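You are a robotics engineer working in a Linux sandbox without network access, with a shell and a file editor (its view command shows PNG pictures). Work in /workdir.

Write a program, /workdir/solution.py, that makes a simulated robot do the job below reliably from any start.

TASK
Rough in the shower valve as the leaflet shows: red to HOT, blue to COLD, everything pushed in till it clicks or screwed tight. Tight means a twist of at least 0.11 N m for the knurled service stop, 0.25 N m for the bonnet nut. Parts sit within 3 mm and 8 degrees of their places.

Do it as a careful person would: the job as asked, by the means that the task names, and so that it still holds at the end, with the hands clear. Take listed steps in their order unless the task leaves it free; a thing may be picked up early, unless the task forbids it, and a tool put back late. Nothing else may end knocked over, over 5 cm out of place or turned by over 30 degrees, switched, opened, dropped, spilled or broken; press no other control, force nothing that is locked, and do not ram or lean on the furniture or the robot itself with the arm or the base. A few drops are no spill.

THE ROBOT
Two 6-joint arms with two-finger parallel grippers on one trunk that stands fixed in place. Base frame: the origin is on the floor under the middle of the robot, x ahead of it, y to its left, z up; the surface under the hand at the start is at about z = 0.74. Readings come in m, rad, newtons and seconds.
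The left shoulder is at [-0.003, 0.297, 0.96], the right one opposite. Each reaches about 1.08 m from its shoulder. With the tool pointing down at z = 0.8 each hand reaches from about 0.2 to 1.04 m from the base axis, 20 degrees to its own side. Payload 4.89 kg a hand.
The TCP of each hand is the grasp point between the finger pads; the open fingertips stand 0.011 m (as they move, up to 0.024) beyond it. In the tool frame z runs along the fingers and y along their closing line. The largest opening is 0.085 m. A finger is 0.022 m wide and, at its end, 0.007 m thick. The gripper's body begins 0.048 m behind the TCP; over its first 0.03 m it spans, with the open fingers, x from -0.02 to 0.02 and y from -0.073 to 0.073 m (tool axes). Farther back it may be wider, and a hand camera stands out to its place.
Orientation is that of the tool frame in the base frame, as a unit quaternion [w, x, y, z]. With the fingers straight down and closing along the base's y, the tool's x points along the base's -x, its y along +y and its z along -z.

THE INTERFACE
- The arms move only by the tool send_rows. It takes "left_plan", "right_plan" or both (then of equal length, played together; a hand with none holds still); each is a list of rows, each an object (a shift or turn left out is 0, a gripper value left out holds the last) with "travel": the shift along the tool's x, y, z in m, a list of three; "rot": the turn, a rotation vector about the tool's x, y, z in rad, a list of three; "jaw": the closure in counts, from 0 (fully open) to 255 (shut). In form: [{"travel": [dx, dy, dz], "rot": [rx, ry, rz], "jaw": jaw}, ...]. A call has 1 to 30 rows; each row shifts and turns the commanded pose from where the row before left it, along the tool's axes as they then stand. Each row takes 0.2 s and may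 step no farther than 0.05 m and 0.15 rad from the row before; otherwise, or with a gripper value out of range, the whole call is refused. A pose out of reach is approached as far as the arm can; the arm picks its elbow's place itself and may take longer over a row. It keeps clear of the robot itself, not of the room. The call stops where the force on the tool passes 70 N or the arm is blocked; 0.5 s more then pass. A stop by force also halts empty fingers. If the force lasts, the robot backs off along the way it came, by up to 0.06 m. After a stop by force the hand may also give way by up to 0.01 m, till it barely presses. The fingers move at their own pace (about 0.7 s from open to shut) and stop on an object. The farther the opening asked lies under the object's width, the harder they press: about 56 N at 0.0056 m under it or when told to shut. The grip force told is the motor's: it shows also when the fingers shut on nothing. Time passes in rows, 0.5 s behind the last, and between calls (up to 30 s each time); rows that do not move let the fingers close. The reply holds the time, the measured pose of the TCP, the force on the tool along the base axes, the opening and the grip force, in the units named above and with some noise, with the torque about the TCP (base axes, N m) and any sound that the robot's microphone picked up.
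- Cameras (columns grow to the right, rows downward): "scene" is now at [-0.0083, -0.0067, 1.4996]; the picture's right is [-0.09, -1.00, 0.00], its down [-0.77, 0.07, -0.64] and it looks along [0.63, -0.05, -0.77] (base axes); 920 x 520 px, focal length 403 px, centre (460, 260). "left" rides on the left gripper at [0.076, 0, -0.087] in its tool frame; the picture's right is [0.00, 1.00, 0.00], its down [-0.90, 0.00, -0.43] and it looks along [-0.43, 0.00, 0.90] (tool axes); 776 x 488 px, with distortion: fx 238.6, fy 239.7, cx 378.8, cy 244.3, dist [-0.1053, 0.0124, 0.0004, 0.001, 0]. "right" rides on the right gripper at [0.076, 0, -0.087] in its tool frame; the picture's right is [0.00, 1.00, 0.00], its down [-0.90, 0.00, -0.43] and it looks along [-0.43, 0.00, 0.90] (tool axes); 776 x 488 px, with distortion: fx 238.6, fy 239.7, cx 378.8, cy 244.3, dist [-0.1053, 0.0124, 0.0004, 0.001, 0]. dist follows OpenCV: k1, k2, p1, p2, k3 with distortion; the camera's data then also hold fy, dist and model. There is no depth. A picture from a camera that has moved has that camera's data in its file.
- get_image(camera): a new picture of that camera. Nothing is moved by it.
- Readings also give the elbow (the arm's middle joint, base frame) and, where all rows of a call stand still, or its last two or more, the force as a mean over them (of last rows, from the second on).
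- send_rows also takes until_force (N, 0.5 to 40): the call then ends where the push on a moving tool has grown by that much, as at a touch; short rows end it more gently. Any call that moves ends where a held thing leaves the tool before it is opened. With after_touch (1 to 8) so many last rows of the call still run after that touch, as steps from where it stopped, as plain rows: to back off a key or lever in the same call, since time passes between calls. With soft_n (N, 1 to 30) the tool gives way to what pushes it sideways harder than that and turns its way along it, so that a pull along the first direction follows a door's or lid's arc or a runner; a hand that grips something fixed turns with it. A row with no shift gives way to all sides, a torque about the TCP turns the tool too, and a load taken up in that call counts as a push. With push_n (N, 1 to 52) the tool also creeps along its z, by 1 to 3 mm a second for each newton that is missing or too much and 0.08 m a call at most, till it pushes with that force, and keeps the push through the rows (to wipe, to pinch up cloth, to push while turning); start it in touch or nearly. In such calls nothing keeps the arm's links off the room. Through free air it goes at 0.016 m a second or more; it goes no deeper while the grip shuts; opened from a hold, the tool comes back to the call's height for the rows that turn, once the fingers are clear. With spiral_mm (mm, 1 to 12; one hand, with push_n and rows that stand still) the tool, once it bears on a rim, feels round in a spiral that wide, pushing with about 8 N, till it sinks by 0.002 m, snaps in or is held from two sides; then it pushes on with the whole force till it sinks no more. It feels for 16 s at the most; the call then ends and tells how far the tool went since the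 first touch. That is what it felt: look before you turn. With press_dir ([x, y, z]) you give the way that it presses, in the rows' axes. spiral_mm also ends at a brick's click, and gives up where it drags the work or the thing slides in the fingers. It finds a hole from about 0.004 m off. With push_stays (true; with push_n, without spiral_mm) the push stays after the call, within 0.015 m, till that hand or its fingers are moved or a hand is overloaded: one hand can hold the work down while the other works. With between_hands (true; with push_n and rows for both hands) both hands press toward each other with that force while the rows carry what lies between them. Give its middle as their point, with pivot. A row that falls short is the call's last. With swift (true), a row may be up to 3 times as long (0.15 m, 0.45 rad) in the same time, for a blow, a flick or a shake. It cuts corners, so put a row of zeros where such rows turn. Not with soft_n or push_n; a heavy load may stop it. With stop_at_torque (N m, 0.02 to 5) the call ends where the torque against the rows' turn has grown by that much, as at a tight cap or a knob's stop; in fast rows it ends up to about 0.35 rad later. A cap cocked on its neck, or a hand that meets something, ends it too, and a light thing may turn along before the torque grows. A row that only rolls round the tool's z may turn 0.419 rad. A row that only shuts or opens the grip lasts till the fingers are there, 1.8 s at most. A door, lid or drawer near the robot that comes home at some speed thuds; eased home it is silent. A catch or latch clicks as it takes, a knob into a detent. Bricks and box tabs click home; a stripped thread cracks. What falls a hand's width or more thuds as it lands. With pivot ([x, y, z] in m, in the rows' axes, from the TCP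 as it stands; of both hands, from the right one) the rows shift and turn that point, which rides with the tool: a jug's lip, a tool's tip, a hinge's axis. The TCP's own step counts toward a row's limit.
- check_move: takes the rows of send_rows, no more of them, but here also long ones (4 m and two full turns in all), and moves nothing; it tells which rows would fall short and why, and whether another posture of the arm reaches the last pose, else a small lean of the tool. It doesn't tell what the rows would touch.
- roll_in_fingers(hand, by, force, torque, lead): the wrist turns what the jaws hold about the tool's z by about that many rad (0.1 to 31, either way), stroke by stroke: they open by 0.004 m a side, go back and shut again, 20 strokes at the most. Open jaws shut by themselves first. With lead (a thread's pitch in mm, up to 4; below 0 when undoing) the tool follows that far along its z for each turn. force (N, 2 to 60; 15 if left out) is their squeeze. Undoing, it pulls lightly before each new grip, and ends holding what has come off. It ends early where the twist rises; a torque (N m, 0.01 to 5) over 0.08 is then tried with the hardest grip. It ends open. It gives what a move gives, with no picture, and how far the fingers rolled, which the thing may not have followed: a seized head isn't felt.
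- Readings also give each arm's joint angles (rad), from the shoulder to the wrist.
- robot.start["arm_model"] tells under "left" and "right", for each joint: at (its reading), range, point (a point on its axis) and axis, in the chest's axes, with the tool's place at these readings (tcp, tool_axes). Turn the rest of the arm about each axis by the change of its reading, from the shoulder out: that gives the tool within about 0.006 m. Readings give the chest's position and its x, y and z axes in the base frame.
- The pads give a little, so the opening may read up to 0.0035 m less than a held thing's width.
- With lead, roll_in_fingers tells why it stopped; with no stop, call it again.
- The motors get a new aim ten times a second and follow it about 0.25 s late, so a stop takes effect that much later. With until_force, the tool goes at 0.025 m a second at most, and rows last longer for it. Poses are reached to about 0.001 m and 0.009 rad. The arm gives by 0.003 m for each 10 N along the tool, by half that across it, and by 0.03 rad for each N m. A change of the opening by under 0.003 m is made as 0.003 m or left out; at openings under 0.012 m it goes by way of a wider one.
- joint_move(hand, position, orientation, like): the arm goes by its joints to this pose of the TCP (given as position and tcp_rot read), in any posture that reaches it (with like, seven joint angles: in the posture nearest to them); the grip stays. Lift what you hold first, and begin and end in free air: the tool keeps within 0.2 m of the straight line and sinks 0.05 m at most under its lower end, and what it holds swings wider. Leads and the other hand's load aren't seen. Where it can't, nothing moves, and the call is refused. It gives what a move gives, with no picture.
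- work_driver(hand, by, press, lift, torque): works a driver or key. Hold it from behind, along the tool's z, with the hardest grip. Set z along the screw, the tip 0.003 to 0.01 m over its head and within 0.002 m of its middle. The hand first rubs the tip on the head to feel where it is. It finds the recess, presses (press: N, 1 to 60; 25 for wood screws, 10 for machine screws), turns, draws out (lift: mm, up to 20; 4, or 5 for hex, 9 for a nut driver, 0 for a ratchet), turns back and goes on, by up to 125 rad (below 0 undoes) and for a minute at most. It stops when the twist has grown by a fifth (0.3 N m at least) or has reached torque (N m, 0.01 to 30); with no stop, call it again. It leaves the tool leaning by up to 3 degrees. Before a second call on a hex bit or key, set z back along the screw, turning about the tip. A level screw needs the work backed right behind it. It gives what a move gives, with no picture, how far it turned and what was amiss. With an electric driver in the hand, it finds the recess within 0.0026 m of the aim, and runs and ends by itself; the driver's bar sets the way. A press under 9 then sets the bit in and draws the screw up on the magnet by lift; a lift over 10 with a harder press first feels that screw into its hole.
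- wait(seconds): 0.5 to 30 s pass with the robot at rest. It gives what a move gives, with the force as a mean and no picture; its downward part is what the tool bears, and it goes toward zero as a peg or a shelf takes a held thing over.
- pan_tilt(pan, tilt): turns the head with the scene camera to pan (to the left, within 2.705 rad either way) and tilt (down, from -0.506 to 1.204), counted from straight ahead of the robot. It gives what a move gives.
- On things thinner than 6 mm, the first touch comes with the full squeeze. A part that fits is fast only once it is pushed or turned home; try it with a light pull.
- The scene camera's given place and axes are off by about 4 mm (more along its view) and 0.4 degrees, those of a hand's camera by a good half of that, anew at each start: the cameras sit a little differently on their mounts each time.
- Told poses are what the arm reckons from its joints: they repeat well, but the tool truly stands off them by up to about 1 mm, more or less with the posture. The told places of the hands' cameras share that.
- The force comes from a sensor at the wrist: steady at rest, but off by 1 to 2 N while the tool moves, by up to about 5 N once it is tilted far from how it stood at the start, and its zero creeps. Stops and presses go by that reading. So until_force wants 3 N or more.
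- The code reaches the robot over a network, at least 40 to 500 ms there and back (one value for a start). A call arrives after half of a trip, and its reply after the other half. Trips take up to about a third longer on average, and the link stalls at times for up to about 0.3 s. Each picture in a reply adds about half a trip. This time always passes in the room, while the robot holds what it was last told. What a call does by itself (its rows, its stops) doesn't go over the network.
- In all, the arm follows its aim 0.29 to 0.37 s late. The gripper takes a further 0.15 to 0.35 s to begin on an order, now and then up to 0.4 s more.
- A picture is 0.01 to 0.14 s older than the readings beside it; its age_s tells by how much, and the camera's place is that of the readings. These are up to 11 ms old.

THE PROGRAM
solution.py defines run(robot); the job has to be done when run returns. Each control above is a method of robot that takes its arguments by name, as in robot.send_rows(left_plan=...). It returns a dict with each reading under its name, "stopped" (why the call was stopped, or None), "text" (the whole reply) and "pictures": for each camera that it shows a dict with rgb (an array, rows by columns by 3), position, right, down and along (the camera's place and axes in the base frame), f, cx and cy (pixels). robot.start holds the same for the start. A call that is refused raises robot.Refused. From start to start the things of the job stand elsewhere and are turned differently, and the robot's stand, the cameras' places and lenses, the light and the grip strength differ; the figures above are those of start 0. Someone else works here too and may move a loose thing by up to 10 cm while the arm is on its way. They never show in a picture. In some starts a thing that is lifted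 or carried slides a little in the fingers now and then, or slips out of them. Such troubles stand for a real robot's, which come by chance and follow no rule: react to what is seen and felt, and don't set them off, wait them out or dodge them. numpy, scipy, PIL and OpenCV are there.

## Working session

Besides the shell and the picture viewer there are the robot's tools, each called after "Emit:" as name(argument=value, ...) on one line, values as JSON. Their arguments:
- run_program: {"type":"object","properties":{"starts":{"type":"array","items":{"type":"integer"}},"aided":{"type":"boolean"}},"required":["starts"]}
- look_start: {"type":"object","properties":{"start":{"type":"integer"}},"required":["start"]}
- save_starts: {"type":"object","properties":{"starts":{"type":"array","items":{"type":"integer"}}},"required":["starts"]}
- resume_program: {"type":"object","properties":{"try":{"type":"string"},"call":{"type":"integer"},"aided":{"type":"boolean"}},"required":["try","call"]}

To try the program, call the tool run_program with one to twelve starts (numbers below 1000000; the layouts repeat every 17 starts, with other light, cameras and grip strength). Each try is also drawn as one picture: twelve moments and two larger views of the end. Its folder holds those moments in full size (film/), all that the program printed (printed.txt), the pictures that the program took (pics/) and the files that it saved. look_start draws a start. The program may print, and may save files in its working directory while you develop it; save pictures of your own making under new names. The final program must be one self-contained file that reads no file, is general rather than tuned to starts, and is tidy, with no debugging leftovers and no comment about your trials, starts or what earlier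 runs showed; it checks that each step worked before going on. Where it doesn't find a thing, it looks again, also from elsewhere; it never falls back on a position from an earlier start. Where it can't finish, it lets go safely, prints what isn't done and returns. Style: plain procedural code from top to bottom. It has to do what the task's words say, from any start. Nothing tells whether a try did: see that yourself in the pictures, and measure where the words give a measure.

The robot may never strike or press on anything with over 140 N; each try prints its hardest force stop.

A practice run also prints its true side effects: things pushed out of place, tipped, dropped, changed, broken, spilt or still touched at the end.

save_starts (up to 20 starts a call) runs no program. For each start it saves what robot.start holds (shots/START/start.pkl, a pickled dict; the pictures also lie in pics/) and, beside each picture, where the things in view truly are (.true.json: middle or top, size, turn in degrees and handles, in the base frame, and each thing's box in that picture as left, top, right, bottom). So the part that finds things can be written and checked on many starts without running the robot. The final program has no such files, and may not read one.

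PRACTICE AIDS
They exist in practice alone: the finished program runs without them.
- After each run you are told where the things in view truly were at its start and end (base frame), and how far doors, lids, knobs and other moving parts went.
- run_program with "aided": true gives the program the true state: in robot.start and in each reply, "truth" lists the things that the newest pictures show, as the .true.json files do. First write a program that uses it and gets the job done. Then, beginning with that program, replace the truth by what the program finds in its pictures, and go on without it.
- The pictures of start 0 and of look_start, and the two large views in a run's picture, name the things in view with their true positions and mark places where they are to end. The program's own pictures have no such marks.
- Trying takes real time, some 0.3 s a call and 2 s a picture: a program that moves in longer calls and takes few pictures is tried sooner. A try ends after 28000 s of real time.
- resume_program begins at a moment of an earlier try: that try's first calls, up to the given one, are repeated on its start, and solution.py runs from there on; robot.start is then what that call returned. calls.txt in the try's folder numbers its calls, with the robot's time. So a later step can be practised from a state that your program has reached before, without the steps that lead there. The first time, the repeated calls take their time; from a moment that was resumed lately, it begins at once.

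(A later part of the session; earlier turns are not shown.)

```bash
cd /workdir; cat src/4_see.py
```

```text
# ---------------------------------------------------------------- pictures and the fitting of edges

def picture(camera):
    shown = call("get_image", camera=camera)["pictures"][camera]
    axes = np.column_stack([shown["right"], shown["down"], shown["along"]])
    return dict(camera=camera, rgb=shown["rgb"].astype(np.float32), told=pose(shown["position"], axes),
                focal=np.array([shown["f"], shown.get("fy", shown["f"])]), centre=np.array([shown["cx"], shown["cy"]]),
                dist=np.array(shown.get("dist", np.zeros(5)), float), gap=opening(camera) if camera in HANDS else 0)


def eye_of(pic):
    return pic["told"] @ now["mount"][pic["camera"]]


def project(pic, points, eye=None):
    p = placed(inverse(eye_of(pic) if eye is None else eye), points)
    x, y = np.moveaxis(p[..., :2] / np.maximum(p[..., 2:], 1e-3), -1, 0)
    k1, k2, p1, p2, k3 = pic["dist"]
    r2 = np.minimum(x * x + y * y, 5)
    radial = 1 + r2 * (k1 + r2 * (k2 + r2 * k3)) + 2 * p1 * np.clip(y, -3, 3) + 2 * p2 * np.clip(x, -3, 3)
    return np.stack([x * radial + p2 * r2, y * radial + p1 * r2], -1) * pic["focal"] + pic["centre"]


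def at_height(pic, pixels, height):
    """Where the rays through these pixels meet a level plane; very far off if they miss it."""
    plain = ((np.asarray(pixels, float) - pic["centre"]) / pic["focal"]).reshape(-1, 1, 2)
    xy = cv2.undistortPoints(plain, np.eye(3), pic["dist"])[:, 0]
    eye = eye_of(pic)
    rays = np.column_stack([xy, np.ones(len(xy))]) @ eye[:3, :3].T
    return eye[:3, 3] + rays * (height - eye[2, 3]) / np.minimum(rays[:, 2:], -1e-3)


def in_view(pic, pixels, margin=3, past_fingers=True):
    rows, columns = pic["rgb"].shape[:2]
    u, v = pixels[..., 0], pixels[..., 1]
    inside = (u > margin) & (u < columns - 1 - margin) & (v > margin) & (v < rows - 1 - margin)
    if past_fingers and pic["camera"] in HANDS:
        x, y = np.moveaxis((pixels - pic["centre"]) / pic["focal"], -1, 0)
        inside &= (y < 0.1) | (abs(x) > pic["gap"] / 280 + 0.05 + y) | ((abs(x) < pic["gap"] / 280 - 0.02) & (y < 0.6))
    return inside


def sample(image, pixels):
    return cv2.remap(image, pixels.astype(np.float32), None, cv2.INTER_LINEAR)


def tone(rgb):
    """Brightness, redness and yellowness, on which light and colour casts act as mere shifts."""
    r, g, b = np.moveaxis(np.log(np.asarray(rgb, np.float32) + 8), -1, 0)
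    return np.stack([(r + g + b) / 3, r - g, g - b], -1)


def cast(faces, eye, rays):
    """For each unit ray from eye, the face that it meets first (-1 for none) and how far off that is."""
    w, axis = eye - faces[:, :3], faces[:, 3:6]
    s0, r0, ds, dr = faces[:, 6:10].T
    along, slope = (w * axis).sum(1), rays @ axis.T
    m = r0 * ds + (along - s0) * dr
    a = ds ** 2 * (1 - slope ** 2) - (dr * slope) ** 2
    b = ds ** 2 * (rays @ w.T - along * slope) - m * dr * slope
    c = ds ** 2 * ((w * w).sum(1) - along ** 2) - m * m
    with np.errstate(all="ignore"):
        root = np.sqrt(b * b - a * c)
        t = np.stack([(-b - root) / a, (-b + root) / a])
        share = (along + t * slope - s0) / ds
        t = np.where((share >= 0) & (share <= 1) & (t > 0), t, 9).min(0)
    return np.where(t.min(1) < 9, t.argmin(1), -1), t.min(1)


def outline(faces, eye, ground, step):
    """Points on a turned shape's visible edges, the directions across them and the paints on either side."""
    points, tangents = [], []
    for face in faces:
        origin, axis = face[:3], face[3:6]
        s0, r0, ds, dr = face[6:10]
        along = (eye - origin) @ axis
        aside = eye - origin - along * axis
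        e1, e2 = unit(aside), np.cross(axis, unit(aside))
        if r0 + dr > 2 * MM:
            a = np.linspace(0, 2 * math.pi, int(2 * math.pi * (r0 + dr) / step), endpoint=False)[:, None]
            points.append(origin + (s0 + ds) * axis + (r0 + dr) * (np.cos(a) * e1 + np.sin(a) * e2))
            tangents.append(np.cos(a) * e2 - np.sin(a) * e1)
        cosine = (r0 + (along - s0) * dr / ds) / (np.linalg.norm(aside) + 1e-9)
        if abs(ds) > step and abs(cosine) < 1:
            k = np.arange(step / 2, abs(ds), step)[:, None] / abs(ds)
            for sine in np.array([1, -1]) * math.sqrt(1 - cosine ** 2):
                out = cosine * e1 + sine * e2
                points.append(origin + (s0 + k * ds) * axis + (r0 + k * dr) * out)
                tangents.append(0 * k + unit(ds * axis + dr * out))
    points = np.vstack(points)
    sight = points - eye
    across = unit(np.cross(np.vstack(tangents), sight))
    (face_a, far_a), (face_b, far_b) = (cast(faces, eye, unit(sight + by * across)) for by in (-1e-4, 1e-4))
    keep = (face_a != face_b) & (abs(np.minimum(far_a, far_b) - np.linalg.norm(sight, axis=1)) < 4 * MM)
    paints = np.append(faces[:, 10], PAINT[ground]).astype(int)
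    sides = [paints[cast(faces, eye, unit(sight + by * across)[keep])[0]] for by in (-7e-4, 7e-4)]
    return np.column_stack([points[keep], across[keep], *sides])


def rim(x0, x1, y0, y1, z, inner, outer):
    """Edge points, as outline gives them, round a level rectangle in millimetres."""
    rows = [(x, y, z, 0, way, 0) for y, way in ((y0, -1), (y1, 1)) for x in np.arange(x0 + 2, x1 - 1, 2)]
    rows += [(x, y, z, way, 0, 0) for x, way in ((x0, -1), (x1, 1)) for y in np.arange(y0 + 2, y1 - 1, 2)]
    return np.array([(*row, PAINT[inner], PAINT[outer]) for row in rows]) * (MM, MM, MM, 1, 1, 1, 1, 1)


def find_edges(pic, T, edges, reach, past_fingers=True):
    """Looks across each expected edge for its change of colour.

    Gives the model points that were found, their pixels, the edges' normals, and how many were looked for.
    """
    weight = np.array([0.35, 1, 0.8])
    change = (TONE[edges[:, 7].astype(int)] - TONE[edges[:, 6].astype(int)]) * weight
    keep = in_view(pic, project(pic, placed(T, edges[:, :3])), reach + 3, past_fingers) & change.any(1)
    edges, change = edges[keep], change[keep]
    if not len(edges):
        return np.zeros((0, 3)), np.zeros((0, 2)), np.zeros((0, 2)), 0
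    points, across = placed(T, edges[:, :3]), edges[:, 3:6] @ T[:3, :3].T
    pixels = project(pic, points)
    along = unit(project(pic, points + 1e-4 * unit(np.cross(across, points - eye_of(pic)[:3, 3]))) - pixels)
    normal = project(pic, points + 1e-4 * across) - pixels
    normal = unit(normal - along * (normal * along).sum(1, keepdims=True))
    offsets = np.arange(-reach - 2, reach + 2.1, 0.5)
    line = pixels[:, None] + offsets[:, None] * normal[:, None]
    colours = sum(sample(pic["rgb"], line + k * along[:, None]) for k in (-1, 0, 1)) / 3
    shade = (tone(colours) * weight * unit(change)[:, None]).sum(2)
    rise = (shade[:, 6:] - shade[:, :-6]) * (1 - 0.3 * (offsets[3:-3] / reach) ** 2)
    each, best = np.arange(len(edges)), rise[:, 1:-1].argmax(1) + 1
    around = best[:, None] + np.arange(-1, 7)
    step = colours[each, best + 6] - colours[each, best]
    slope = np.maximum((np.diff(colours, axis=1)[each[:, None], around] * step[:, None]).sum(2), 0) ** 3 + 1e-9
    offset = (slope * (offsets[around] + 0.25)).sum(1) / slope.sum(1)
    found = rise[each, best] > np.maximum(0.04, 0.2 * np.linalg.norm(change, axis=1))
    return edges[found, :3], (pixels + offset[:, None] * normal)[found], normal[found], len(edges)


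def fit_edges(pics, edges_from, model, spread, reaches, past_fingers=True):
    """Fits the numbers x of model(x) = (pose of the thing, change of the camera's mount) to the pictures.

    Each number is expected within its spread of zero. Gives model(x) and the share of edges that match.
    """
    def misses(x):
        T, mount = model(x * spread)
        return np.concatenate([((project(pic, placed(T, points), eye_of(pic) @ mount) - pixels) * normals).sum(1)
                               for pic, (points, pixels, normals, _) in zip(pics, found)])

    x = np.zeros(len(spread))
    for reach in reaches:
        T, mount = model(x * spread)
        moved = [dict(pic, told=eye_of(pic) @ mount @ inverse(now["mount"][pic["camera"]])) for pic in pics]
        found = [find_edges(pic, T, edges_from((inverse(T) @ eye_of(pic))[:3, 3]), reach, past_fingers) for pic in moved]
        slopes = np.array([misses(x + 0.01 * change) - misses(x) for change in np.eye(len(x))]) / 0.01
        for _ in range(8):
            miss = misses(x)
            weighted = slopes / (1 + (4 * miss / reach) ** 2)
            x = x - np.linalg.solve(weighted @ slopes.T + 4 * np.eye(len(x)), weighted @ miss + 4 * x)
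    return *model(x * spread), (abs(misses(x)) < 1).sum() / max(30, sum(count for *_, count in found))


def fit_valve(pics, V):
    """The valve's pose and the change of the camera's mount that explain several views of it."""
    faces = valve_faces()
    flat = np.vstack([rim(37.5, 82.5, 36, 56, 18.4, "red", "board"), rim(-82.5, -37.5, 36, 56, 18.4, "blue", "board")])

    def edges_from(eye):
        return np.vstack([outline(faces, eye, "board", 1.5 * MM), flat[cast(faces, eye, unit(flat[:, :3] - eye))[0] < 0]])

    def model(x):
        return V @ pose(x[:3], turn(x[3] * Z)), pose(x[4:7], turn(x[7:]))

    spread = np.array([0.02, 0.02, 0.0015, 0.1] + [0.003] * 3 + [0.004] * 3)
    return fit_edges(pics, edges_from, model, spread, (9, 6, 4, 3, 2))


# ---------------------------------------------------------------- finding things by their colours

def open_bench(pic):
    """A mask of where the picture shows the work area, without the valve and the leaflet."""
    rows, columns = pic["rgb"].shape[:2]
    pixels = np.stack(np.meshgrid(np.arange(1.5, columns, 4), np.arange(1.5, rows, 4)), -1)
    ground = at_height(pic, pixels, BENCH).reshape(*pixels.shape[:2], 3)
    V = now["valve"].get(pic["camera"])
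    if V is None:
        area = (ground[..., 0] > 0.25) & (np.hypot(ground[..., 0], ground[..., 1]) < 1.15)
    else:
        area = (abs(placed(inverse(V), ground) - (0, -0.06, 0)) < (0.6, 0.36, 1)).all(-1)
    mask = cv2.resize((area & in_view(pic, pixels)).astype(np.uint8), (columns, rows))
    if V is not None:
        fitted = [placed(part["pose"], part["skin"]) for part in now["parts"] if part["on_valve"]]
        pixels = project(pic, np.vstack([placed(V, now["valve skin"])] + fitted))
        dots = np.zeros_like(mask)
        dots[tuple(pixels[in_view(pic, pixels, 0, False)].astype(int).T[::-1])] = 1
        mask[cv2.morphologyEx(dots, cv2.MORPH_CLOSE, np.ones((9, 9))) > 0] = 0
    if "leaflet" in now["things"]:
        pixels = project(pic, placed(*now["things"]["leaflet"]))
        pixels = pixels[in_view(pic, pixels, -40, False)]
        if len(pixels):
            cv2.fillConvexPoly(mask, cv2.convexHull(pixels.astype(np.int32)), 0)
    return mask > 0


def against_bench(pic, mask):
    """The picture's tones less those of the bench round about."""
    tones = tone(pic["rgb"])
    small, known = tones[::4, ::4], mask[::4, ::4]
    usual = np.median(small[known] if known.any() else small[0], axis=0)
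    bench = usual
    for _ in range(3):
        weight = known * np.exp(-0.5 * (((small - bench) / (0.45, 0.08, 0.1)) ** 2).sum(-1))
        bench = ((cv2.GaussianBlur(small * weight[..., None], (0, 0), 9) + 0.01 * usual)
                 / (cv2.GaussianBlur(weight, (0, 0), 9) + 0.01)[..., None])
    return tones - cv2.resize(bench, tones.shape[1::-1]).astype(np.float32)


def evidence(pic, paint):
    """How much each pixel looks like a paint, from 0 to 1."""
    if "tones" not in pic:
        pic["open"] = open_bench(pic)
        pic["tones"] = cv2.GaussianBlur(against_bench(pic, pic["open"]), (0, 0), 0.6)
    if paint in pic:
        return pic[paint]
    _, red, yellow, least, most, darkest, brightest = PAINTS[paint]
    light, r, y = np.moveaxis(pic["tones"], -1, 0)
    size = math.hypot(red, yellow)
    strength, aside = (r * red + y * yellow) / size, abs(r * yellow - y * red) / size
    margins = [(strength - least) / (0.05 + 0.3 * abs(least)), (most - strength) / 0.15,
               (light - darkest) / 0.2, (brightest - light) / 0.2]
    if least >= 0:
        margins.append((0.07 + 0.25 * strength - aside) / 0.08)
    pic[paint] = np.clip(0.5 + np.min(margins, axis=0), 0, 1)
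    return pic[paint]


def match_patches(pics, patches, frame, half, pitch, headings):
    """Finds a thing from level rectangles (paint, z, x0, x1, y0, y1, weight) that should show or lack a paint.

    It is sought within half (x, y) of the frame's origin. Gives its score, at most 1, and its pose.
    """
    def lattice(half):
        return np.stack(np.meshgrid(*[pitch * np.arange(-int(h / pitch), int(h / pitch) + 1) for h in half], 0), -1)[:, :, 0]

    reach = max(math.hypot(max(map(abs, patch[2:4])), max(map(abs, patch[4:6]))) for patch in patches) * MM
    ground, around = lattice(np.add(half, reach)), lattice((reach, reach))
    layers = {}
    for paint, z in {patch[:2] for patch in patches}:
        total, seen = 0, 0.02
        for pic in pics:
            pixels = project(pic, placed(frame, ground + z * MM * Z))
            total = total + in_view(pic, pixels) * sample(evidence(pic, paint), pixels)
            seen = seen + in_view(pic, pixels)
        layers[paint, z] = (total / seen).astype(np.float32)
    best = -1, None
    for heading in headings:
        x, y, _ = np.moveaxis(around @ turn(heading * Z) / MM, -1, 0)
        kernels = dict.fromkeys(layers, 0)
        for paint, z, x0, x1, y0, y1, weight in patches:
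            cover = np.clip(0.5 + np.min([x - x0, x1 - x, y - y0, y1 - y], axis=0) * MM / pitch, 0, 1)
            kernels[paint, z] = kernels[paint, z] + weight * cover / cover.sum()
        score = sum(cv2.filter2D(layers[key], -1, kernels[key]) for key in layers)
        score = score / sum(max(0, patch[-1]) for patch in patches) - (abs(ground[..., :2]) > half).any(-1)
        if score.max() > best[0]:
            best = score.max(), frame @ pose(ground.reshape(-1, 3)[score.argmax()], turn(heading * Z))
    return best


def spot_valve(pics, near=None):
    patches = [("red", 18, 38, 82, 36, 56, 1), ("blue", 18, -82, -38, 36, 56, 1), ("board", 18, -110, 110, 57, 70, 0.5),
               ("brass", 45, -96, 96, -10, 10, 1), ("brass", 45, -10, 10, -50, 50, 0.5),
               ("board", 18, -110, 110, 90, 105, -0.5), ("brass", 18, -110, 110, 58, 100, -1)]
    if near is None:
        return match_patches(pics, patches, pose((0.65, 0, BENCH)), (0.4, 0.75), 6 * MM, np.arange(0, 360, 6) * DEG)
    return match_patches(pics, patches, near, (0.05, 0.05), 2 * MM, np.arange(-12, 13, 1.5) * DEG)


def spot_leaflet(pics, V):
    """The leaflet leans back behind the valve; its frame lies under the middle of its lower edge."""
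    patches = []
    for z, inner, outer in ((-22, -2, 0), (14, 1, -0.5), (60, 1, -0.5), (150, 1, -0.5), (250, 1, -0.5), (290, -1, 0)):
        y = -LEAFLET_LEAN * z
        patches += [("steel", z, x0, x1, y - 5, y + 5, weight)
                    for x0, x1, weight in ((-205, 205, inner), (-250, -220, outer), (220, 250, outer))]
    return match_patches(pics, patches, V @ pose((0, -0.25, 0)), (0.25, 0.14), 5 * MM, np.arange(-30, 31, 2) * DEG)


def spot_block(pics, V):
    patches = [("pine", 20, -44, 44, -21, 21, 2), ("pine", 20, -58, 58, -35, 35, -1.5), ("dark", 20, -44, 44, -21, 21, -1),
               ("dark", 20, -25, -19, -3, 3, 0.5), ("dark", 20, 19, 25, -3, 3, 0.5), ("board", 20, -44, 44, -21, 21, -0.3)]
    return match_patches(pics, patches, V @ pose((0, -0.06, 0)), (0.45, 0.22), 3 * MM, np.arange(0, 180, 7.5) * DEG)


def match_part(pic, layers, part, pixel, way):
    """The resting pose near a pixel in which the part's paints cover the layers of evidence best, with its score."""
    eye = eye_of(pic)
    height = part["length"] / 2 if way else part["radius"]
    place = at_height(pic, pixel, BENCH + height)[0]
    size = math.hypot(part["length"], 2 * part["radius"])
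    pitch = math.sqrt(2 * part["length"] * part["radius"]) / 20
    slack = int(0.3 * size / pitch)
    steps = np.arange(-int(size / 2 / pitch) - 4 - slack, int(size / 2 / pitch) + 5 + slack) * pitch
    facing = pose(place, axes_along(place - eye[:3, 3], eye[:3, 1]))
    plane = placed(facing, np.stack(np.meshgrid(steps, steps, 0), -1)[:, :, 0])
    pixels = project(pic, plane)
    patches = {paint: sample(layers[paint], pixels) for paint in part["paints"]}
    rays = unit(plane[slack:-slack, slack:-slack] - eye[:3, 3])
    on_bench = min(1.0, 0.5 + 2.5 * sample(evidence(pic, "bench"), pixels).mean())
    best = 0, None
    for heading in [] if on_bench < 0.75 else [0] if way else np.arange(0, 2 * math.pi, 5 * pitch / size):
        T = resting(part, place, heading, way)
        face = cast(part["faces"], (inverse(T) @ eye)[:3, 3], rays.reshape(-1, 3) @ T[:3, :3])[0]
        drawing = np.append(part["faces"][:, 10], 0)[face].reshape(rays.shape[:2])
        total = weights = 0
        for paint, patch in patches.items():
            own = (drawing == PAINT[paint]).astype(np.float32)
            if own.any():
                beside = (cv2.dilate(own, np.ones((7, 7))) - cv2.dilate(own, np.ones((3, 3)))) * (drawing != PAINT["bore"])
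                fit = cv2.matchTemplate(patch, own / own.sum() - 0.8 * beside / beside.sum(), cv2.TM_CCORR)
                total = total + math.sqrt(own.sum()) * np.log(0.1 + 0.9 * np.maximum(fit, 0))
                weights += math.sqrt(own.sum())
        _, score, _, (column, row) = cv2.minMaxLoc(on_bench * np.exp(total / weights))
        if score > best[0]:
            best = score, resting(part, at_height(pic, pixels[row + len(rays) // 2, column + len(rays) // 2], BENCH + height)[0],
                                  heading, way)
    return best


def sightings(pic, part, ways):
    """Each place where the picture may show the part on the bench, as (score, pose)."""
    layers = {paint: evidence(pic, paint) * pic["open"] for paint in part["paints"]}
    blobs = cv2.morphologyEx((layers[part["own"]] > 0.5).astype(np.uint8), cv2.MORPH_CLOSE, np.ones((5, 5)))
    _, _, stats, centres = cv2.connectedComponentsWithStats(blobs)
    eye = eye_of(pic)
    depth = (at_height(pic, centres, BENCH + part["radius"]) - eye[:3, 3]) @ eye[:3, 2]
    share = stats[:, 4] * (depth / pic["focal"][0]) ** 2 / (2 * part["length"] * part["radius"])
    likely = [k for k in np.argsort(abs(np.log(share / 0.8))) if k and 0.12 < share[k] < 4 and stats[k, 4] > 25]
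    matches = [match_part(pic, layers, part, centres[k], way) for k in likely[:7] for way in ways]
    return [(score, T) for score, T in matches if score > FAINT]


def loose_parts():
    held = [holding[0] for holding in now["held"].values() if holding]
    return [part for part in now["parts"] if not part["on_valve"] and not any(part is other for other in held)]


def apart(part, A, B):
    return np.linalg.norm(middle(part, A) - middle(part, B))


def note_parts(pic):
    """Brings the places of the loose parts up to date; the surest claim on a place wins."""
    parts = loose_parts()
    claims = []
    for part in parts:
        twins = [other["pose"] for other in parts
                 if other is not part and other["own"] == part["own"] and other["kind"] == part["kind"]]
        for score, T in sightings(pic, part, part["ways"] if part["tumbled"] else part["ways"][:1]):
            if all(twin is None or apart(part, T, twin) > 0.015 for twin in twins):
                claims.append((score, part, T))
        if part["pose"] is not None:
            pixels = project(pic, placed(part["pose"], part["skin"]))
            shown = sample(pic["open"].astype(np.float32), pixels[None]).mean() > 0.9
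            near = np.linalg.norm((eye_of(pic) - part["pose"])[:2, 3]) < 0.16
            claims.append((part["score"] * (0.7 if shown and near else 1), part, part["pose"]))
    for part in parts:
        part["pose"], part["score"] = None, 0
    taken = np.zeros((1, 3))
    for score, part, T in sorted(claims, key=lambda claim: -claim[0]):
        if score > FAINT and part["pose"] is None:
            points = placed(T, part["skin"])
            if (cKDTree(taken).query(points, distance_upper_bound=6 * MM)[0] < 1).mean() < 0.2:
                part["pose"], part["score"] = T, score
                taken = np.vstack([taken, points])


def fit_part(pics, part, model, spread, reaches, past_fingers=True):
    T, _, share = fit_edges(pics, lambda eye: outline(part["faces"], eye, "bench", MM), lambda x: (model(x), np.eye(4)),
                            np.array(spread), reaches, past_fingers)
    return T, share


def turn_to_marks(pics, part, T):
    """Rolls the cartridge's pose till x points to its blue mark, away from the red one. None if they don't show."""
    angles = np.arange(360) * DEG
    points = np.array([[r * level(angle) + 41 * Z for angle in angles] for r in (13.5, 14.5, 15.5)]) * MM
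    votes = np.zeros(360)
    for pic in pics:
        eye = (inverse(T) @ eye_of(pic))[:3, 3]
        sight = (points - eye).reshape(-1, 3)
        pixels = project(pic, placed(T, points))
        shown = cast(part["faces"], eye, unit(sight))[1] > np.linalg.norm(sight, axis=1) - MM
        for paint, offset in (("blue", 0), ("red", 180)):
            vote = (sample(evidence(pic, paint), pixels) - 0.15) * shown.reshape(3, 360) * in_view(pic, pixels)
            votes += np.roll(vote.mean(0), offset) / len(pics)
    window = np.clip((24 - abs(np.arange(-24, 25))) / 12, 0, 1)
    votes = np.convolve(np.tile(votes, 3), window, "same")[360:720]
    return rolled(T, angles[votes.argmax()]) if votes.max() > 6 else None


def measure_resting(pics, part):
    """The exact pose of a part on the bench in one hand's pictures; None if it isn't where it is thought to be."""
    T = shifted(resting(part, middle(part, part["pose"]), heading_of(part["pose"][:3, 2]) if lies(part["pose"]) else 0,
                        round(part["pose"][2, 2])), (now["valve"][pics[0]["camera"]][2, 3] - BENCH) * Z)
    centre = pose(middle(part, T))

    def model(x):
        return centre @ pose((x[0], x[1], 0), turn(x[2] * Z * lies(T))) @ inverse(centre) @ T

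    found, _ = fit_part(pics, part, model, (0.01, 0.01, 0.4), (8, 5, 3, 2))
    if fit_part(pics[-1:], part, lambda x: shifted(found, x), [0.0004] * 3, (2,))[1] < 0.4:
        return None
    return turn_to_marks(pics, part, found) if part["kind"] == "cartridge" and not lies(found) else found


def measure_held(hand):
    """Looks at the part in the fingers, where it may have slid or swung; gives its pose in the tool's frame."""
    part, grip = now["held"][hand]
    pads = pose(Z * (finger_reach(opening(hand)) - 5) * MM)
    W = tool(hand)
    T, share = fit_part([picture(hand)], part, lambda x: W @ pads @ pose(x[:3], turn(x[3:])) @ inverse(pads) @ grip,
                        (0.002, 0.0003, 0.002, 0.005, 0.05, 0.005), (10, 6, 4, 3, 2), past_fingers=False)
    return inverse(W) @ T, share


def shows_at(pic, part, T):
    """How much of the part's own paint shows where it should at T on the valve; None if that place is hidden."""
    eye = eye_of(pic)
    points = placed(T, part["skin"])
    rays, pixels = unit(points - eye[:3, 3]), project(pic, points)
    face, distance = cast(part["faces"], (inverse(T) @ eye)[:3, 3], rays @ T[:3, :3])
    shown = in_view(pic, pixels) & (face >= 0) & (part["faces"][face, 10] == PAINT[part["own"]])
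    fitted = [(other["faces"], other["pose"]) for other in now["parts"] if other["on_valve"] and other is not part]
    for faces, at in fitted + [(valve_faces(), now["valve"][pic["camera"]])]:
        shown &= cast(faces, (inverse(at) @ eye)[:3, 3], rays @ at[:3, :3])[1] > distance
    return sample(evidence(pic, part["own"]), pixels[None, shown]).mean() if shown.mean() > 0.1 else None
```

```bash
cd /workdir; cat src/5_grasp.py; cat w/dev_log.py
```

```text
# ---------------------------------------------------------------- choosing grips

def backed(T, by):
    return shifted(T, -by * MM * T[:3, 2])


def pinches(part, T):
    """Ways to hold a resting part, as (cost, place on its axis, tool axes, sideways shift of the pads)."""
    tilts = np.array([0, 15, -15, 30, -30, 45, -45, 55, -55]) * DEG
    if not lies(T):
        return [(0.3 * rank, along * MM, pointing_down(heading * DEG, tilt), 0)
                for (rank, along), heading, tilt in itertools.product(enumerate(part["grips"]), range(0, 360, 15), tilts)]
    headings = heading_of(T[:3, 2]) + np.array([0, math.pi])
    across = [(0.3 * rank + 0.06 * abs(bank), along * MM, turn(bank * DEG * level(heading)) @ pointing_down(heading, tilt), 0)
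              for (rank, along), heading, tilt, bank
              in itertools.product(enumerate(part["grips"]), headings, tilts, (0, 10, -10))]
    by_ends = [(0.6 + 0.03 * abs(shift), part["length"] / 2, pointing_down(heading + 90 * DEG, tilt), shift)
               for heading, tilt, shift in itertools.product(headings, tilts[:3], (0, 7, -7))]
    return across + by_ends * (part["length"] < 0.05)


def grips(hand, part, T):
    """The pinches that this hand has room for, best first: its pose, the part's pose in it, and the openings."""
    tree = surroundings(hand, part)
    floor = now["valve"][hand][2, 3] + (part["bare"] if T[2, 2] > 0.7 else 2) * MM
    found = []
    for cost, along, axes, shift in pinches(part, T):
        point, down = placed(T, along * Z), -axes[2]
        below = min(10, (point[2] - floor) / MM - (part["width"] / 2 + 11) * abs(down[1]))
        side = shift or np.sign(down[0]) * max(0, 11 - below / (2 * abs(down[0]) + 1e-6))
        depth = (below - 11 * abs(down[0]) + side * down[0]) / down[2]
        tips = pose(point - axes @ (side, 0, -depth) * MM, axes)
        x, y, z = placed(inverse(tips) @ T, part["skin"]).T / MM
        surely, width = (2 * abs(y[(abs(x) < 11 + margin) & (z < margin)]).max(initial=0) - 0.5 for margin in (-2, 1.5))
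        W = backed(tips, finger_reach(width))
        for spare in (13, 7) if below > 2 and surely > max(8, width - 1) else ():
            poses = [W, backed(W, 25), backed(W, HOVER), shifted(W, 0.02 * Z), shifted(W, 0.04 * Z)]
            awkward = strain(hand, poses, width + spare, tree, 2 * MM)
            if awkward < math.inf:
                cost += awkward + lean_of(W) ** 2 + 0.1 * (13 - spare) + 0.2 * max(0, 5 - below)
                found.append(dict(cost=cost, hand=hand, tool=W, grip=inverse(W) @ T, shut=width, open=width + spare))
                break
    return sorted(found, key=lambda plan: plan["cost"])


def homes(hand, part):
    """The part's poses on the valve; all but the cartridge may be rolled about their axis."""
    rolls = [0] if part["kind"] == "cartridge" else range(0, 360, 15)
    return [rolled(now["valve"][hand] @ part["home"], roll * DEG) for roll in rolls]


def transfer(hand, part, choices, goals, approach):
    """Of the grips to choose from, the cheapest that brings the part along approach into one of the goals, or None."""
    tree = surroundings(hand, part)
    best, least, known = None, math.inf, {}
    for plan in choices:
        for goal in goals if plan["cost"] < least else ():
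            end = goal @ inverse(plan["grip"])
            cost = plan["cost"] + lean_of(end) ** 2
            if lean_of(end) < 62 * DEG and cost < least:
                key = (round(plan["open"]), *np.round(end, 3).flat)
                if key not in known:
                    known[key] = strain(hand, [end, shifted(end, approach), backed(end, 50)], plan["open"], tree, 1.5 * MM)
                if cost + known[key] < least:
                    least = cost + known[key]
                    best = dict(plan, cost=least, goal=goal)
    return best


def plan_home(hand, part, choices):
    goals = homes(hand, part)
    plan = transfer(hand, part, choices, goals, goals[0][:3, 2] * (part["free"] + 12) * MM)
    return plan and dict(plan, home=True)


def cheapest(plans, favoured):
    return min(filter(None, plans), key=lambda plan: plan["cost"] + 0.4 * (plan["hand"] != favoured), default=None)


def free_spots(hand, part):
    """Places on the bench with room for the part and the fingers, out of the other parts' way, best first."""
    V = now["valve"][hand]
    tree = surroundings(hand, part)
    lanes = cKDTree(np.vstack([lane(hand, other) for other in now["parts"] if not other["done"]]))
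    spots = placed(V, [(x, y, 0.01) for x in np.arange(-0.32, 0.33, 0.02) for y in np.arange(-0.15, 0.16, 0.02)])
    size = math.hypot(part["length"] / 2, part["radius"])
    room = np.minimum(tree.query(spots)[0], lanes.query(spots)[0] + 0.02) - size
    reach = np.linalg.norm((spots - now["arm"]["base"] * (1, SIDE[hand], 1))[:, :2], axis=1)
    chosen = []
    for k in np.argsort(abs(reach - 0.65) - 8 * np.minimum(room, 0.05)):
        if room[k] > 0.015 and all(np.linalg.norm(spots[k] - spot) > 0.09 for spot in chosen):
            chosen.append(spots[k])
    return chosen[:5]


def lane(hand, part):
    """Points of the space that the part sweeps on its last way home."""
    return np.vstack([placed(now["valve"][hand] @ part["home"], part["skin"] + gap * MM * Z)
                      for gap in (0, part["free"] / 2 + 6, part["free"] + 12)])


def plan_set_down(hand, part, choices):
    """A plan to set the part down on a free spot, if possible so that it can be taken home from there."""
    plans = []
    for spot, way in itertools.product(free_spots(hand, part), part["ways"][:2]):
        for heading in np.arange(0, 360, 60) * DEG:
            goal = shifted(resting(part, spot, heading, way), (now["valve"][hand][2, 3] - BENCH) * Z)
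            rolls = [0] if way or abs(choices[0]["grip"][1, 2]) > 0.7 else range(0, 360, 15)
            plan = transfer(hand, part, choices[:12], [rolled(goal, roll * DEG) for roll in rolls], 0.03 * Z)
            if plan:
                plans.append(dict(plan, home=False, cost=plan["cost"] + 0.03 * len(plans) + 2 * (way != part["ways"][0])))
    plans.sort(key=lambda plan: plan["cost"])
    for plan in plans[:8 if part["ways"][0] == 0 else 0]:
        onward = plan_home(hand, part, grips(hand, part, plan["goal"]))
        if onward and onward["cost"] < 1.8:
            return plan
    return plans[0] if plans else None


def plan_direct(part, favoured):
    if part["kind"] == "cartridge" and lies(part["pose"]):
        return None
    return cheapest([plan_home(hand, part, grips(hand, part, part["pose"])) for hand in HANDS], favoured)


def plan_aside(part, favoured):
    choices = {hand: grips(hand, part, part["pose"]) for hand in HANDS}
    return cheapest([plan_set_down(hand, part, choices[hand]) for hand in HANDS if choices[hand]], favoured)


def can_be_gripped(part):
    return any(grips(hand, part, part["pose"]) for hand in HANDS)


def supposing(part, T, test, *arguments):
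    """What the test would give if the part were at T, or gone if T is None."""
    actual, part["pose"] = part["pose"], T
    result = test(*arguments)
    part["pose"] = actual
    return result


def hindrance(part, hand):
    """A loose part that is in this one's way, or that this one would shut in; None if there is none."""
    home = now["valve"][hand] @ part["home"]
    last_way = cKDTree(lane(hand, part)[:, :2])
    others = [other for other in loose_parts() if other is not part and other["pose"] is not None]
    gaps = [last_way.query(placed(other["pose"], other["skin"])[:, :2])[0].min() for other in others]
    for other, gap in zip(others, gaps):
        if gap < 5 * MM or (gap < 0.06 and not supposing(part, home, can_be_gripped, other) and can_be_gripped(other)):
            return other
    if plan_direct(part, hand) is None:
        for other, gap in zip(others, gaps):
            near = gap < 0.07 or np.linalg.norm(middle(other, other["pose"]) - middle(part, part["pose"])) < 0.1
            if near and supposing(other, None, plan_direct, part, hand) and can_be_gripped(other):
                return other
    return None

import pickle,time,builtins,traceback
np.set_printoptions(suppress=True,precision=1,linewidth=200)
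DEV=dict(n=0,truth=None,held=[])
def log(*a):
    with open('log.txt','a') as f: builtins.print('#%d'%DEV['n'],*a,file=f)
def print(*a): log('PRINT',*a);builtins.print(*a)
_call=call
def call(control,**a):
    DEV['n']+=1
    r=_call(control,**a)
    if control=='get_image': DEV['truth']=r.get('truth');DEV['raw']=r['pictures'][a['camera']]
    odd=[l for l in r['text'].splitlines() if not l.startswith(('left_','right_','time_s','chest','head pan')) and 'joints allow' not in l and l.strip()]
    if odd and control!='get_image': log('   ',control,' | '.join(odd)[:300])
    return r
def _wrap(name,show):
    f=globals()[name]
    def g(*a,**k):
        r=f(*a,**k)
        s=show(r,*a,**k)
        if s is not None: log(name,*s)
        return r
    globals()[name]=g
def _truth(part,near):
    ts=[t for t in DEV['truth'] or [] if (part['name'] if part['kind']!='stop' else 'stop') in t['name']]
    return min(ts,key=lambda t:np.linalg.norm(t['centre']-near)) if ts else None
def _held(r,hand):
    part,grip=now['held'][hand];g=r[0];W=tool(hand);t=_truth(part,W[:3,3])
    DEV['held'].append(dict(raw=dict(DEV['raw'],rgb=cv2.imencode('.png',DEV['raw']['rgb'])[1]),name=part['name'],grip=grip,tool=W,hand=hand,truth=t,mount=now['mount'][hand],V=now['valve'][hand],w=opening(hand),n=DEV['n']))
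    return 'mid',(middle(part,g)-middle(part,grip))/MM,'rot',rotvec_of(g[:3,:3]@grip[:3,:3].T)/DEG,'tip',(inverse(grip)@g)[:3,3]/MM,round(r[1],2),'true',t and ((placed(inverse(W),t['centre'])-middle(part,grip))/MM,t.get('tilt'))
def _there(r,pic,part,T):
    t=_truth(part,middle(part,T));return part['name'],r and round(float(r),2),t and (placed(inverse(T),t['centre'])/MM-Z*part['length']/2/MM,t.get('tilt'),t['yaw'])
_wrap('measure_held',_held);_wrap('shows_at',_there)
for _n in('spot_valve','spot_leaflet','spot_block'): _wrap(_n,lambda r,*a:(round(float(r[0]),2),r[1][:2,3]/MM,round(heading_of(r[1][:,0])/DEG)))
_wrap('fit_valve',lambda r,*a:(r[0][:3,3]/MM,r[1][:3,3]/MM,round(r[2],2)))
_wrap('push',lambda r,hand,grip,home,idle,n,s:(round(r),'gap',round(gap_to(hand,grip,home),1),'F',(force(hand)-idle)@home[:3,:3]))
_wrap('press_end',lambda r,*a:(round(r,1),));_wrap('screw_down',lambda r,*a:(r,))
_wrap('look_closely',lambda r,part,f:(part['name'],r['camera'],round(part['score'],2),middle(part,part['pose'])/MM,round(part['pose'][2,2])))
_wrap('pick_up',lambda r,part,p,pic:(p['hand'],'home' if p['home'] else 'ASIDE','cost %.1f lean %d w %.1f/%.1f F %d'%(p['cost'],lean_of(p['tool'])/DEG,p['shut'],opening(p['hand']),now['readings'][p['hand']+'_grasp_force'])))
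_wrap('search',lambda r,part:(part['name'],round(part['score'],2)))
_wrap('do_step',lambda r,part:('DONE',part['name'],round(now['readings']['time_s']),'cpu',round(time.process_time())))
_run=run
def run(robot):
    try: _run(robot)
    except Exception: log(traceback.format_exc());raise
    finally: pickle.dump(DEV['held'],open('held.pkl','wb'))
```

```bash
cd /workdir; cat src/6_work.py
```

```text
# ---------------------------------------------------------------- looking round

def begin(robot):
    now.update(robot=robot, readings=robot.start, snaps=0, held=dict.fromkeys(HANDS), things={}, valve={},
               mount=dict.fromkeys(("scene", *HANDS), np.eye(4)), parts=[new_part(*step) for step in STEPS])
    now["valve skin"] = np.vstack([skin(valve_faces()), slab(220, 140, 18, 3)])
    now["aim"] = {hand: tool(hand) for hand in HANDS}
    now["parked arm"] = {}
    learn_arm(robot.start)
    for hand in HANDS:
        corners = np.vstack([arm_at(hand, joints_for(hand, parking(hand)))[1], parking(hand)[:3, 3]])
        now["parked arm"][hand] = np.vstack([np.linspace(a, b, 5) for a, b in zip(corners, corners[1:])])
        up = shifted(tool(hand), Z * max(0, parking(hand)[2, 3] - tool(hand)[2, 3]))
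        move(hand, [up] + swing(hand, up, parking(hand)))
        set_fingers(hand, 40)


def find_valve():
    """The head finds the valve roughly; a hand confirms it from above the leaflet's height and finds the leaflet."""
    for pan in (None, 0.0, 0.6, -0.6):
        now["valve"] = {}
        if pan is not None:
            call("pan_tilt", pan=pan, tilt=0.9)
        score, V = spot_valve([picture("scene")])
        now["valve"] = dict.fromkeys(now["mount"], V)
        for x, hand in itertools.product((0, -0.15, 0.15) if score > 0.3 else (), HANDS):
            above = pose(placed(V, (x, 0.02, 0.32)), pointing_down(heading_of(-V[:3, 1]), 10 * DEG))
            if posture(hand, above) is not None:
                travel(hand, above)
                pic = picture(hand)
                (sure, closer), (seen, leaflet) = spot_valve([pic], V), spot_leaflet([pic], V)
                if sure > 0.45 and seen > SURE:
                    now["valve"] = dict.fromkeys(now["mount"], closer)
                    now["things"]["leaflet"] = leaflet, sheet((-225, 8, 0), 450 * X, 275 * (Z - LEAFLET_LEAN * Y), 10)
                    return
        for hand in HANDS:
            park(hand)
    raise RuntimeError("the valve and its leaflet were not found")


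def measure_valve(hand):
    """Measures the valve as this arm reckons places, and with it how the hand's camera sits."""
    for distance in (0.17, 0.21):
        V, pics = now["valve"][hand], []
        for view in varied_views(hand, placed(V, 0.04 * Z), distance, 4):
            travel(hand, view)
            pics.append(picture(hand))
        if not pics:
            return
        V, mount, share = fit_valve(pics, spot_valve(pics, V)[1])
        if share > 0.6:
            now["valve"][hand], now["mount"][hand] = V, mount
            return
    raise RuntimeError("the %s camera could not measure the valve" % hand)


def working_hand():
    return max(HANDS, key=lambda hand: np.linalg.norm(tool(hand)[:3, 3] - parking(hand)[:3, 3]))


def look_at(target, distance, favoured):
    """Takes a picture of a place with the hand that sees it best, and notes the parts in it."""
    views = [(view[0] + 0.5 * (hand != favoured), hand, view[1])
             for hand in HANDS for view in [best_view(hand, target, distance)] if view]
    if not views:
        return None
    _, hand, view = min(views, key=lambda view: view[0])
    travel(hand, view)
    pic = picture(hand)
    note_parts(pic)
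    return pic


def survey():
    places = [(-0.33, -0.13), (-0.33, 0.11), (-0.11, 0.13), (-0.11, -0.13),
              (0.11, -0.13), (0.11, 0.13), (0.33, 0.11), (0.33, -0.13)]
    V = now["valve"]["left"]
    pics = [look_at(placed(V, (x, y, 0)), 0.27, working_hand()) for x, y in places]
    score, block = spot_block([pic for pic in pics if pic], V)
    if score > 0.3:
        now["things"]["block"] = block, slab(92, 46, 20, 3)


def search(part):
    """Looks for a missing part all over the bench, beginning where it was last."""
    V = now["valve"]["left"]
    places = placed(V, [(x, y, 0) for x in np.linspace(-0.45, 0.45, 7) for y in (-0.15, 0.15)])
    last = part.get("last place", V[:3, 3]) * (1, 1, 0) + BENCH * Z
    for count, place in enumerate([last] + sorted(places, key=lambda place: np.linalg.norm(place - last))):
        look_at(place, 0.24, working_hand())
        if part["score"] > SURE:
            return
        part["tumbled"] |= count > 1
    if part["pose"] is None:
        raise RuntimeError("it is nowhere to be seen")


# ---------------------------------------------------------------- handling a part

def look_closely(part, favoured):
    """Measures a loose part from near by, after looking for it if need be; gives the picture."""
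    for _ in range(5):
        if part["pose"] is None:
            search(part)
        part["last place"] = middle(part, part["pose"])
        pic = look_at(part["last place"], 0.16, favoured)
        if pic is None:
            part["pose"], part["score"] = None, 0
        elif part["pose"] is not None and np.linalg.norm(middle(part, part["pose"]) - part["last place"]) < 0.03:
            part["pose"] = measure_resting([pic], part)
            if part["pose"] is not None:
                return pic
    raise RuntimeError("it could not be made out from near by")


def let_go(hand, width):
    now["held"][hand] = None
    set_fingers(hand, width)
    move(hand, [backed(now["aim"][hand], 50)], 0.012)


def still_held(hand, plan):
    if abs(opening(hand) - plan["shut"]) > 2.5:
        raise RuntimeError("it is not in the fingers as it should be")


def pick_up(part, plan, pic):
    """Grips the part as planned after a last look, and lifts it."""
    hand = plan["hand"]
    set_fingers(hand, plan["open"])
    travel(hand, backed(plan["tool"], HOVER))
    last_look = picture(hand)
    T = measure_resting([pic, last_look] if pic["camera"] == hand else [last_look], part)
    if T is None or apart(part, T, part["pose"]) > 4 * MM:
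        note_parts(last_look)
        raise RuntimeError("it is no longer where it was")
    W = T @ inverse(plan["grip"])
    move(hand, [backed(W, HOVER - 15)])
    settle(hand, backed(W, HOVER - 15), Z * HOVER * MM)
    if not move(hand, [W], 4 * MM, until_force=7):
        if np.linalg.norm(tool(hand)[:3, 3] - W[:3, 3]) > 2.5 * MM:
            let_go(hand, plan["open"])
            raise RuntimeError("the fingers met something on their way down")
        move(hand, [shifted(tool(hand), MM * Z)])
    set_fingers(hand, 0)
    grip = inverse(tool(hand)) @ T
    now["held"][hand] = part, shifted(plan["grip"], (grip - plan["grip"])[:3, 3] * (1, 0, 1))
    still_held(hand, plan)
    move(hand, [shifted(now["aim"][hand], 0.04 * Z)], 0.01)
    still_held(hand, plan)


def set_down(part, plan):
    hand = plan["hand"]
    W = plan["goal"] @ inverse(now["held"][hand][1])
    travel(hand, shifted(W, 0.03 * Z))
    still_held(hand, plan)
    move(hand, [shifted(W, 0.012 * Z)], 0.01)
    move(hand, [shifted(W, -2 * MM * Z)], 1.5 * MM, until_force=3)
    still_held(hand, plan)
    part["pose"] = plan["goal"]
    let_go(hand, plan["open"])


def gap_to(hand, grip, home):
    """How many millimetres a part that sits so in the tool still has to go."""
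    return (tool(hand) @ grip - home)[:3, 3] @ home[:3, 2] / MM


def short_of(home, grip, gap):
    """The tool's pose when the part is gap millimetres from home."""
    return shifted(home, gap * MM * home[:3, 2]) @ inverse(grip)


def push(hand, grip, home, idle, newtons, snaps):
    """Pushes toward home bit by bit: till one more snap is heard, the force is reached or the part slides.

    Then it eases off. Gives the greatest force.
    """
    out, most = home[:3, 2], 0
    for _ in range(40):
        load = (force(hand) - idle) @ out
        most = max(most, load)
        if load > newtons or gap_to(hand, grip, home) < -3 or (now["snaps"] > snaps and load > 8):
            break
        if not move(hand, [shifted(now["aim"][hand], -np.clip((newtons - load) / 7, 1.5, 5) * MM * out)], 2 * MM):
            break
    ease = ((force(hand) - idle) @ out - 4) / max(1, (force(hand) - idle) @ out)
    if ease > 0.3:
        move(hand, [shifted(now["aim"][hand], ease * ((tool(hand) - now["aim"][hand])[:3, 3] @ out) * out)], 4 * MM)
    return most


def put_on(part, plan):
    """Brings the held part to the valve, feels it in, pushes it as far as the grip allows and lets go."""
    hand, home = plan["hand"], plan["goal"]
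    travel(hand, short_of(home, now["held"][hand][1], part["free"] + 12))
    still_held(hand, plan)
    measure_held(hand)
    grip = now["held"][hand][1]
    move(hand, [short_of(home, grip, part["free"] + 5)], 4 * MM)
    settle(hand, short_of(home, grip, part["free"] + 5), grip[:3, 3])
    idle, snaps = force(hand), now["snaps"]
    move(hand, [short_of(home, grip, -1)], 2 * MM, until_force=5)
    if gap_to(hand, grip, home) > part["entered"]:
        call("send_rows", **{hand + "_plan": [{}] * 3}, push_n=12, spiral_mm=5,
             press_dir=(-home[:3, 2] @ tool(hand)[:3, :3]).tolist())
        now["aim"][hand] = tool(hand)
    still_held(hand, plan)
    if gap_to(hand, grip, home) > part["entered"]:
        move(hand, [short_of(home, grip, part["free"] + 12)], 5 * MM)
        raise RuntimeError("it would not go in")
    if not part["twist"]:
        push(hand, grip, home, idle, 46, snaps)
    part.update(on_valve=True, pose=home, snapped=now["snaps"] > snaps)
    let_go(hand, plan["open"])


def reach_for(part, grips_on_it, width, clear):
    """Takes an empty hand to clear millimetres before a part on the valve; gives the hand, its grip and the home."""
    hand = working_hand()
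    choices = [dict(cost=0, grip=grip, open=width) for grip in grips_on_it]
    plan = cheapest([transfer(h, part, [dict(choice, hand=h) for choice in choices], homes(h, part),
                              part["pose"][:3, 2] * clear * MM) for h in HANDS], hand)
    if plan is None:
        raise RuntimeError("no hand can get at it on the valve")
    hand, before = plan["hand"], short_of(plan["goal"], plan["grip"], clear)
    set_fingers(hand, width)
    travel(hand, before)
    settle(hand, before)
    return hand, plan["grip"], plan["goal"]


def press_end(part, newtons):
    """Presses on the part's far end with the fingertips; gives how many millimetres it then is from home."""
    tip, top = finger_reach(part["straddle"]), part["top"]
    if lies(part["pose"]):
        touches = [pose(np.array([way * (11 + top), 0, tip - 6]) * MM, axes_along(-way * X, -Z)) for way in (1, -1)]
    else:
        touches = [pose((tip + top) * MM * Z, axes_along(-Z, level(roll * DEG))) for roll in range(0, 360, 90)]
    clear = min(part["free"], part["entered"] + 6) + 6
    hand, grip, home = reach_for(part, touches, part["straddle"], clear)
    idle = force(hand)
    move(hand, [short_of(home, grip, -3)], 2.5 * MM, until_force=5)
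    push(hand, grip, home, idle, newtons, math.inf)
    gap = gap_to(hand, grip, home)
    move(hand, [short_of(home, grip, clear)], 0.01)
    return gap


def screw_down(part):
    """Turns a part that sits on its thread till it is tight; tells whether the twist rose as asked."""
    grip = pose((finger_reach(part["width"]) + part["bare"]) * MM * Z, axes_along(-Z, Y))
    hand, grip, home = reach_for(part, [grip], part["width"] + 13, 30)
    tight = False
    if move(hand, [short_of(home, grip, 5)], 4 * MM, until_force=7):
        for _ in range(3):
            reply = call("roll_in_fingers", hand=hand, by=24, force=20, torque=part["twist"], lead=1.5)
            now["aim"][hand] = tool(hand)
            tight = "torque asked for" in reply["text"]
            if tight or gap_to(hand, grip, home) < -1.5:
                break
    let_go(hand, part["width"] + 13)
    return tight


def is_there(part):
    """Whether a look from above shows the part on the valve."""
    pic = look_at(middle(part, part["pose"]), 0.2, working_hand())
    seen = pic and shows_at(pic, part, now["valve"][pic["camera"]] @ part["home"])
    return seen is None or seen > 0.35


def make_fast(part):
    """Screws or presses a part that has been put on, and checks that it is home."""
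    if not is_there(part):
        part.update({"on_valve": False, "tumbled": True, "last place": middle(part, part["pose"]), "pose": None, "score": 0})
        raise RuntimeError("it did not stay on the valve")
    if part["twist"] and not screw_down(part):
        raise RuntimeError("it did not come tight")
    if not part["snapped"] and abs(press_end(part, 5 if part["twist"] else 52)) > 2.2:
        raise RuntimeError("it is not home")
    part["done"] = True


def advance(part):
    """Does the next thing that brings a loose part nearer to its place."""
    pic = look_closely(part, working_hand())
    moving = hindrance(part, pic["camera"]) or part
    if moving is not part:
        pic = look_closely(moving, working_hand())
    plan = (moving is part and plan_direct(part, pic["camera"])) or plan_aside(moving, pic["camera"])
    if not plan:
        raise RuntimeError("there is no room to grip the " + moving["name"])
    pick_up(moving, plan, pic)
    if plan["home"]:
        put_on(moving, plan)
    else:
        set_down(moving, plan)


def empty_hands():
    """Notes a part that has left the fingers as lost; one that is still held is set down on the bench."""
    for hand in HANDS:
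        if now["held"][hand] is None:
            continue
        part, grip = now["held"][hand]
        width = opening(hand)
        plan = width > 5 and plan_set_down(hand, part, [dict(cost=0, hand=hand, grip=grip, shut=width, open=width + 10)])
        if plan:
            set_down(part, plan)
        else:
            part.update({"tumbled": True, "last place": middle(part, tool(hand) @ grip), "pose": None, "score": 0})
            let_go(hand, max(30, width + 10))


def do_step(part):
    troubles = 0
    for _ in range(30):
        try:
            empty_hands()
            if part["on_valve"]:
                make_fast(part)
                return
            advance(part)
        except (RuntimeError, now["robot"].Refused) as trouble:
            print("%s: %s" % (part["name"], trouble))
            troubles += 1
            if troubles > 7:
                break
    raise RuntimeError("the %s could not be fitted" % part["name"])


def run(robot):
    try:
        begin(robot)
        find_valve()
        for hand in HANDS:
            measure_valve(hand)
        survey()
        for part in now["parts"]:
            do_step(part)
    except (RuntimeError, robot.Refused) as trouble:
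        print("Stopped:", trouble)
    try:
        empty_hands()
        for hand in HANDS:
            park(hand)
    except (RuntimeError, robot.Refused) as trouble:
        print("The hands could not be put away:", trouble)
    undone = [part["name"] for part in now["parts"] if not part["done"]]
    print("Not done: " + ", ".join(undone) if undone else "The valve is roughed in.")
```

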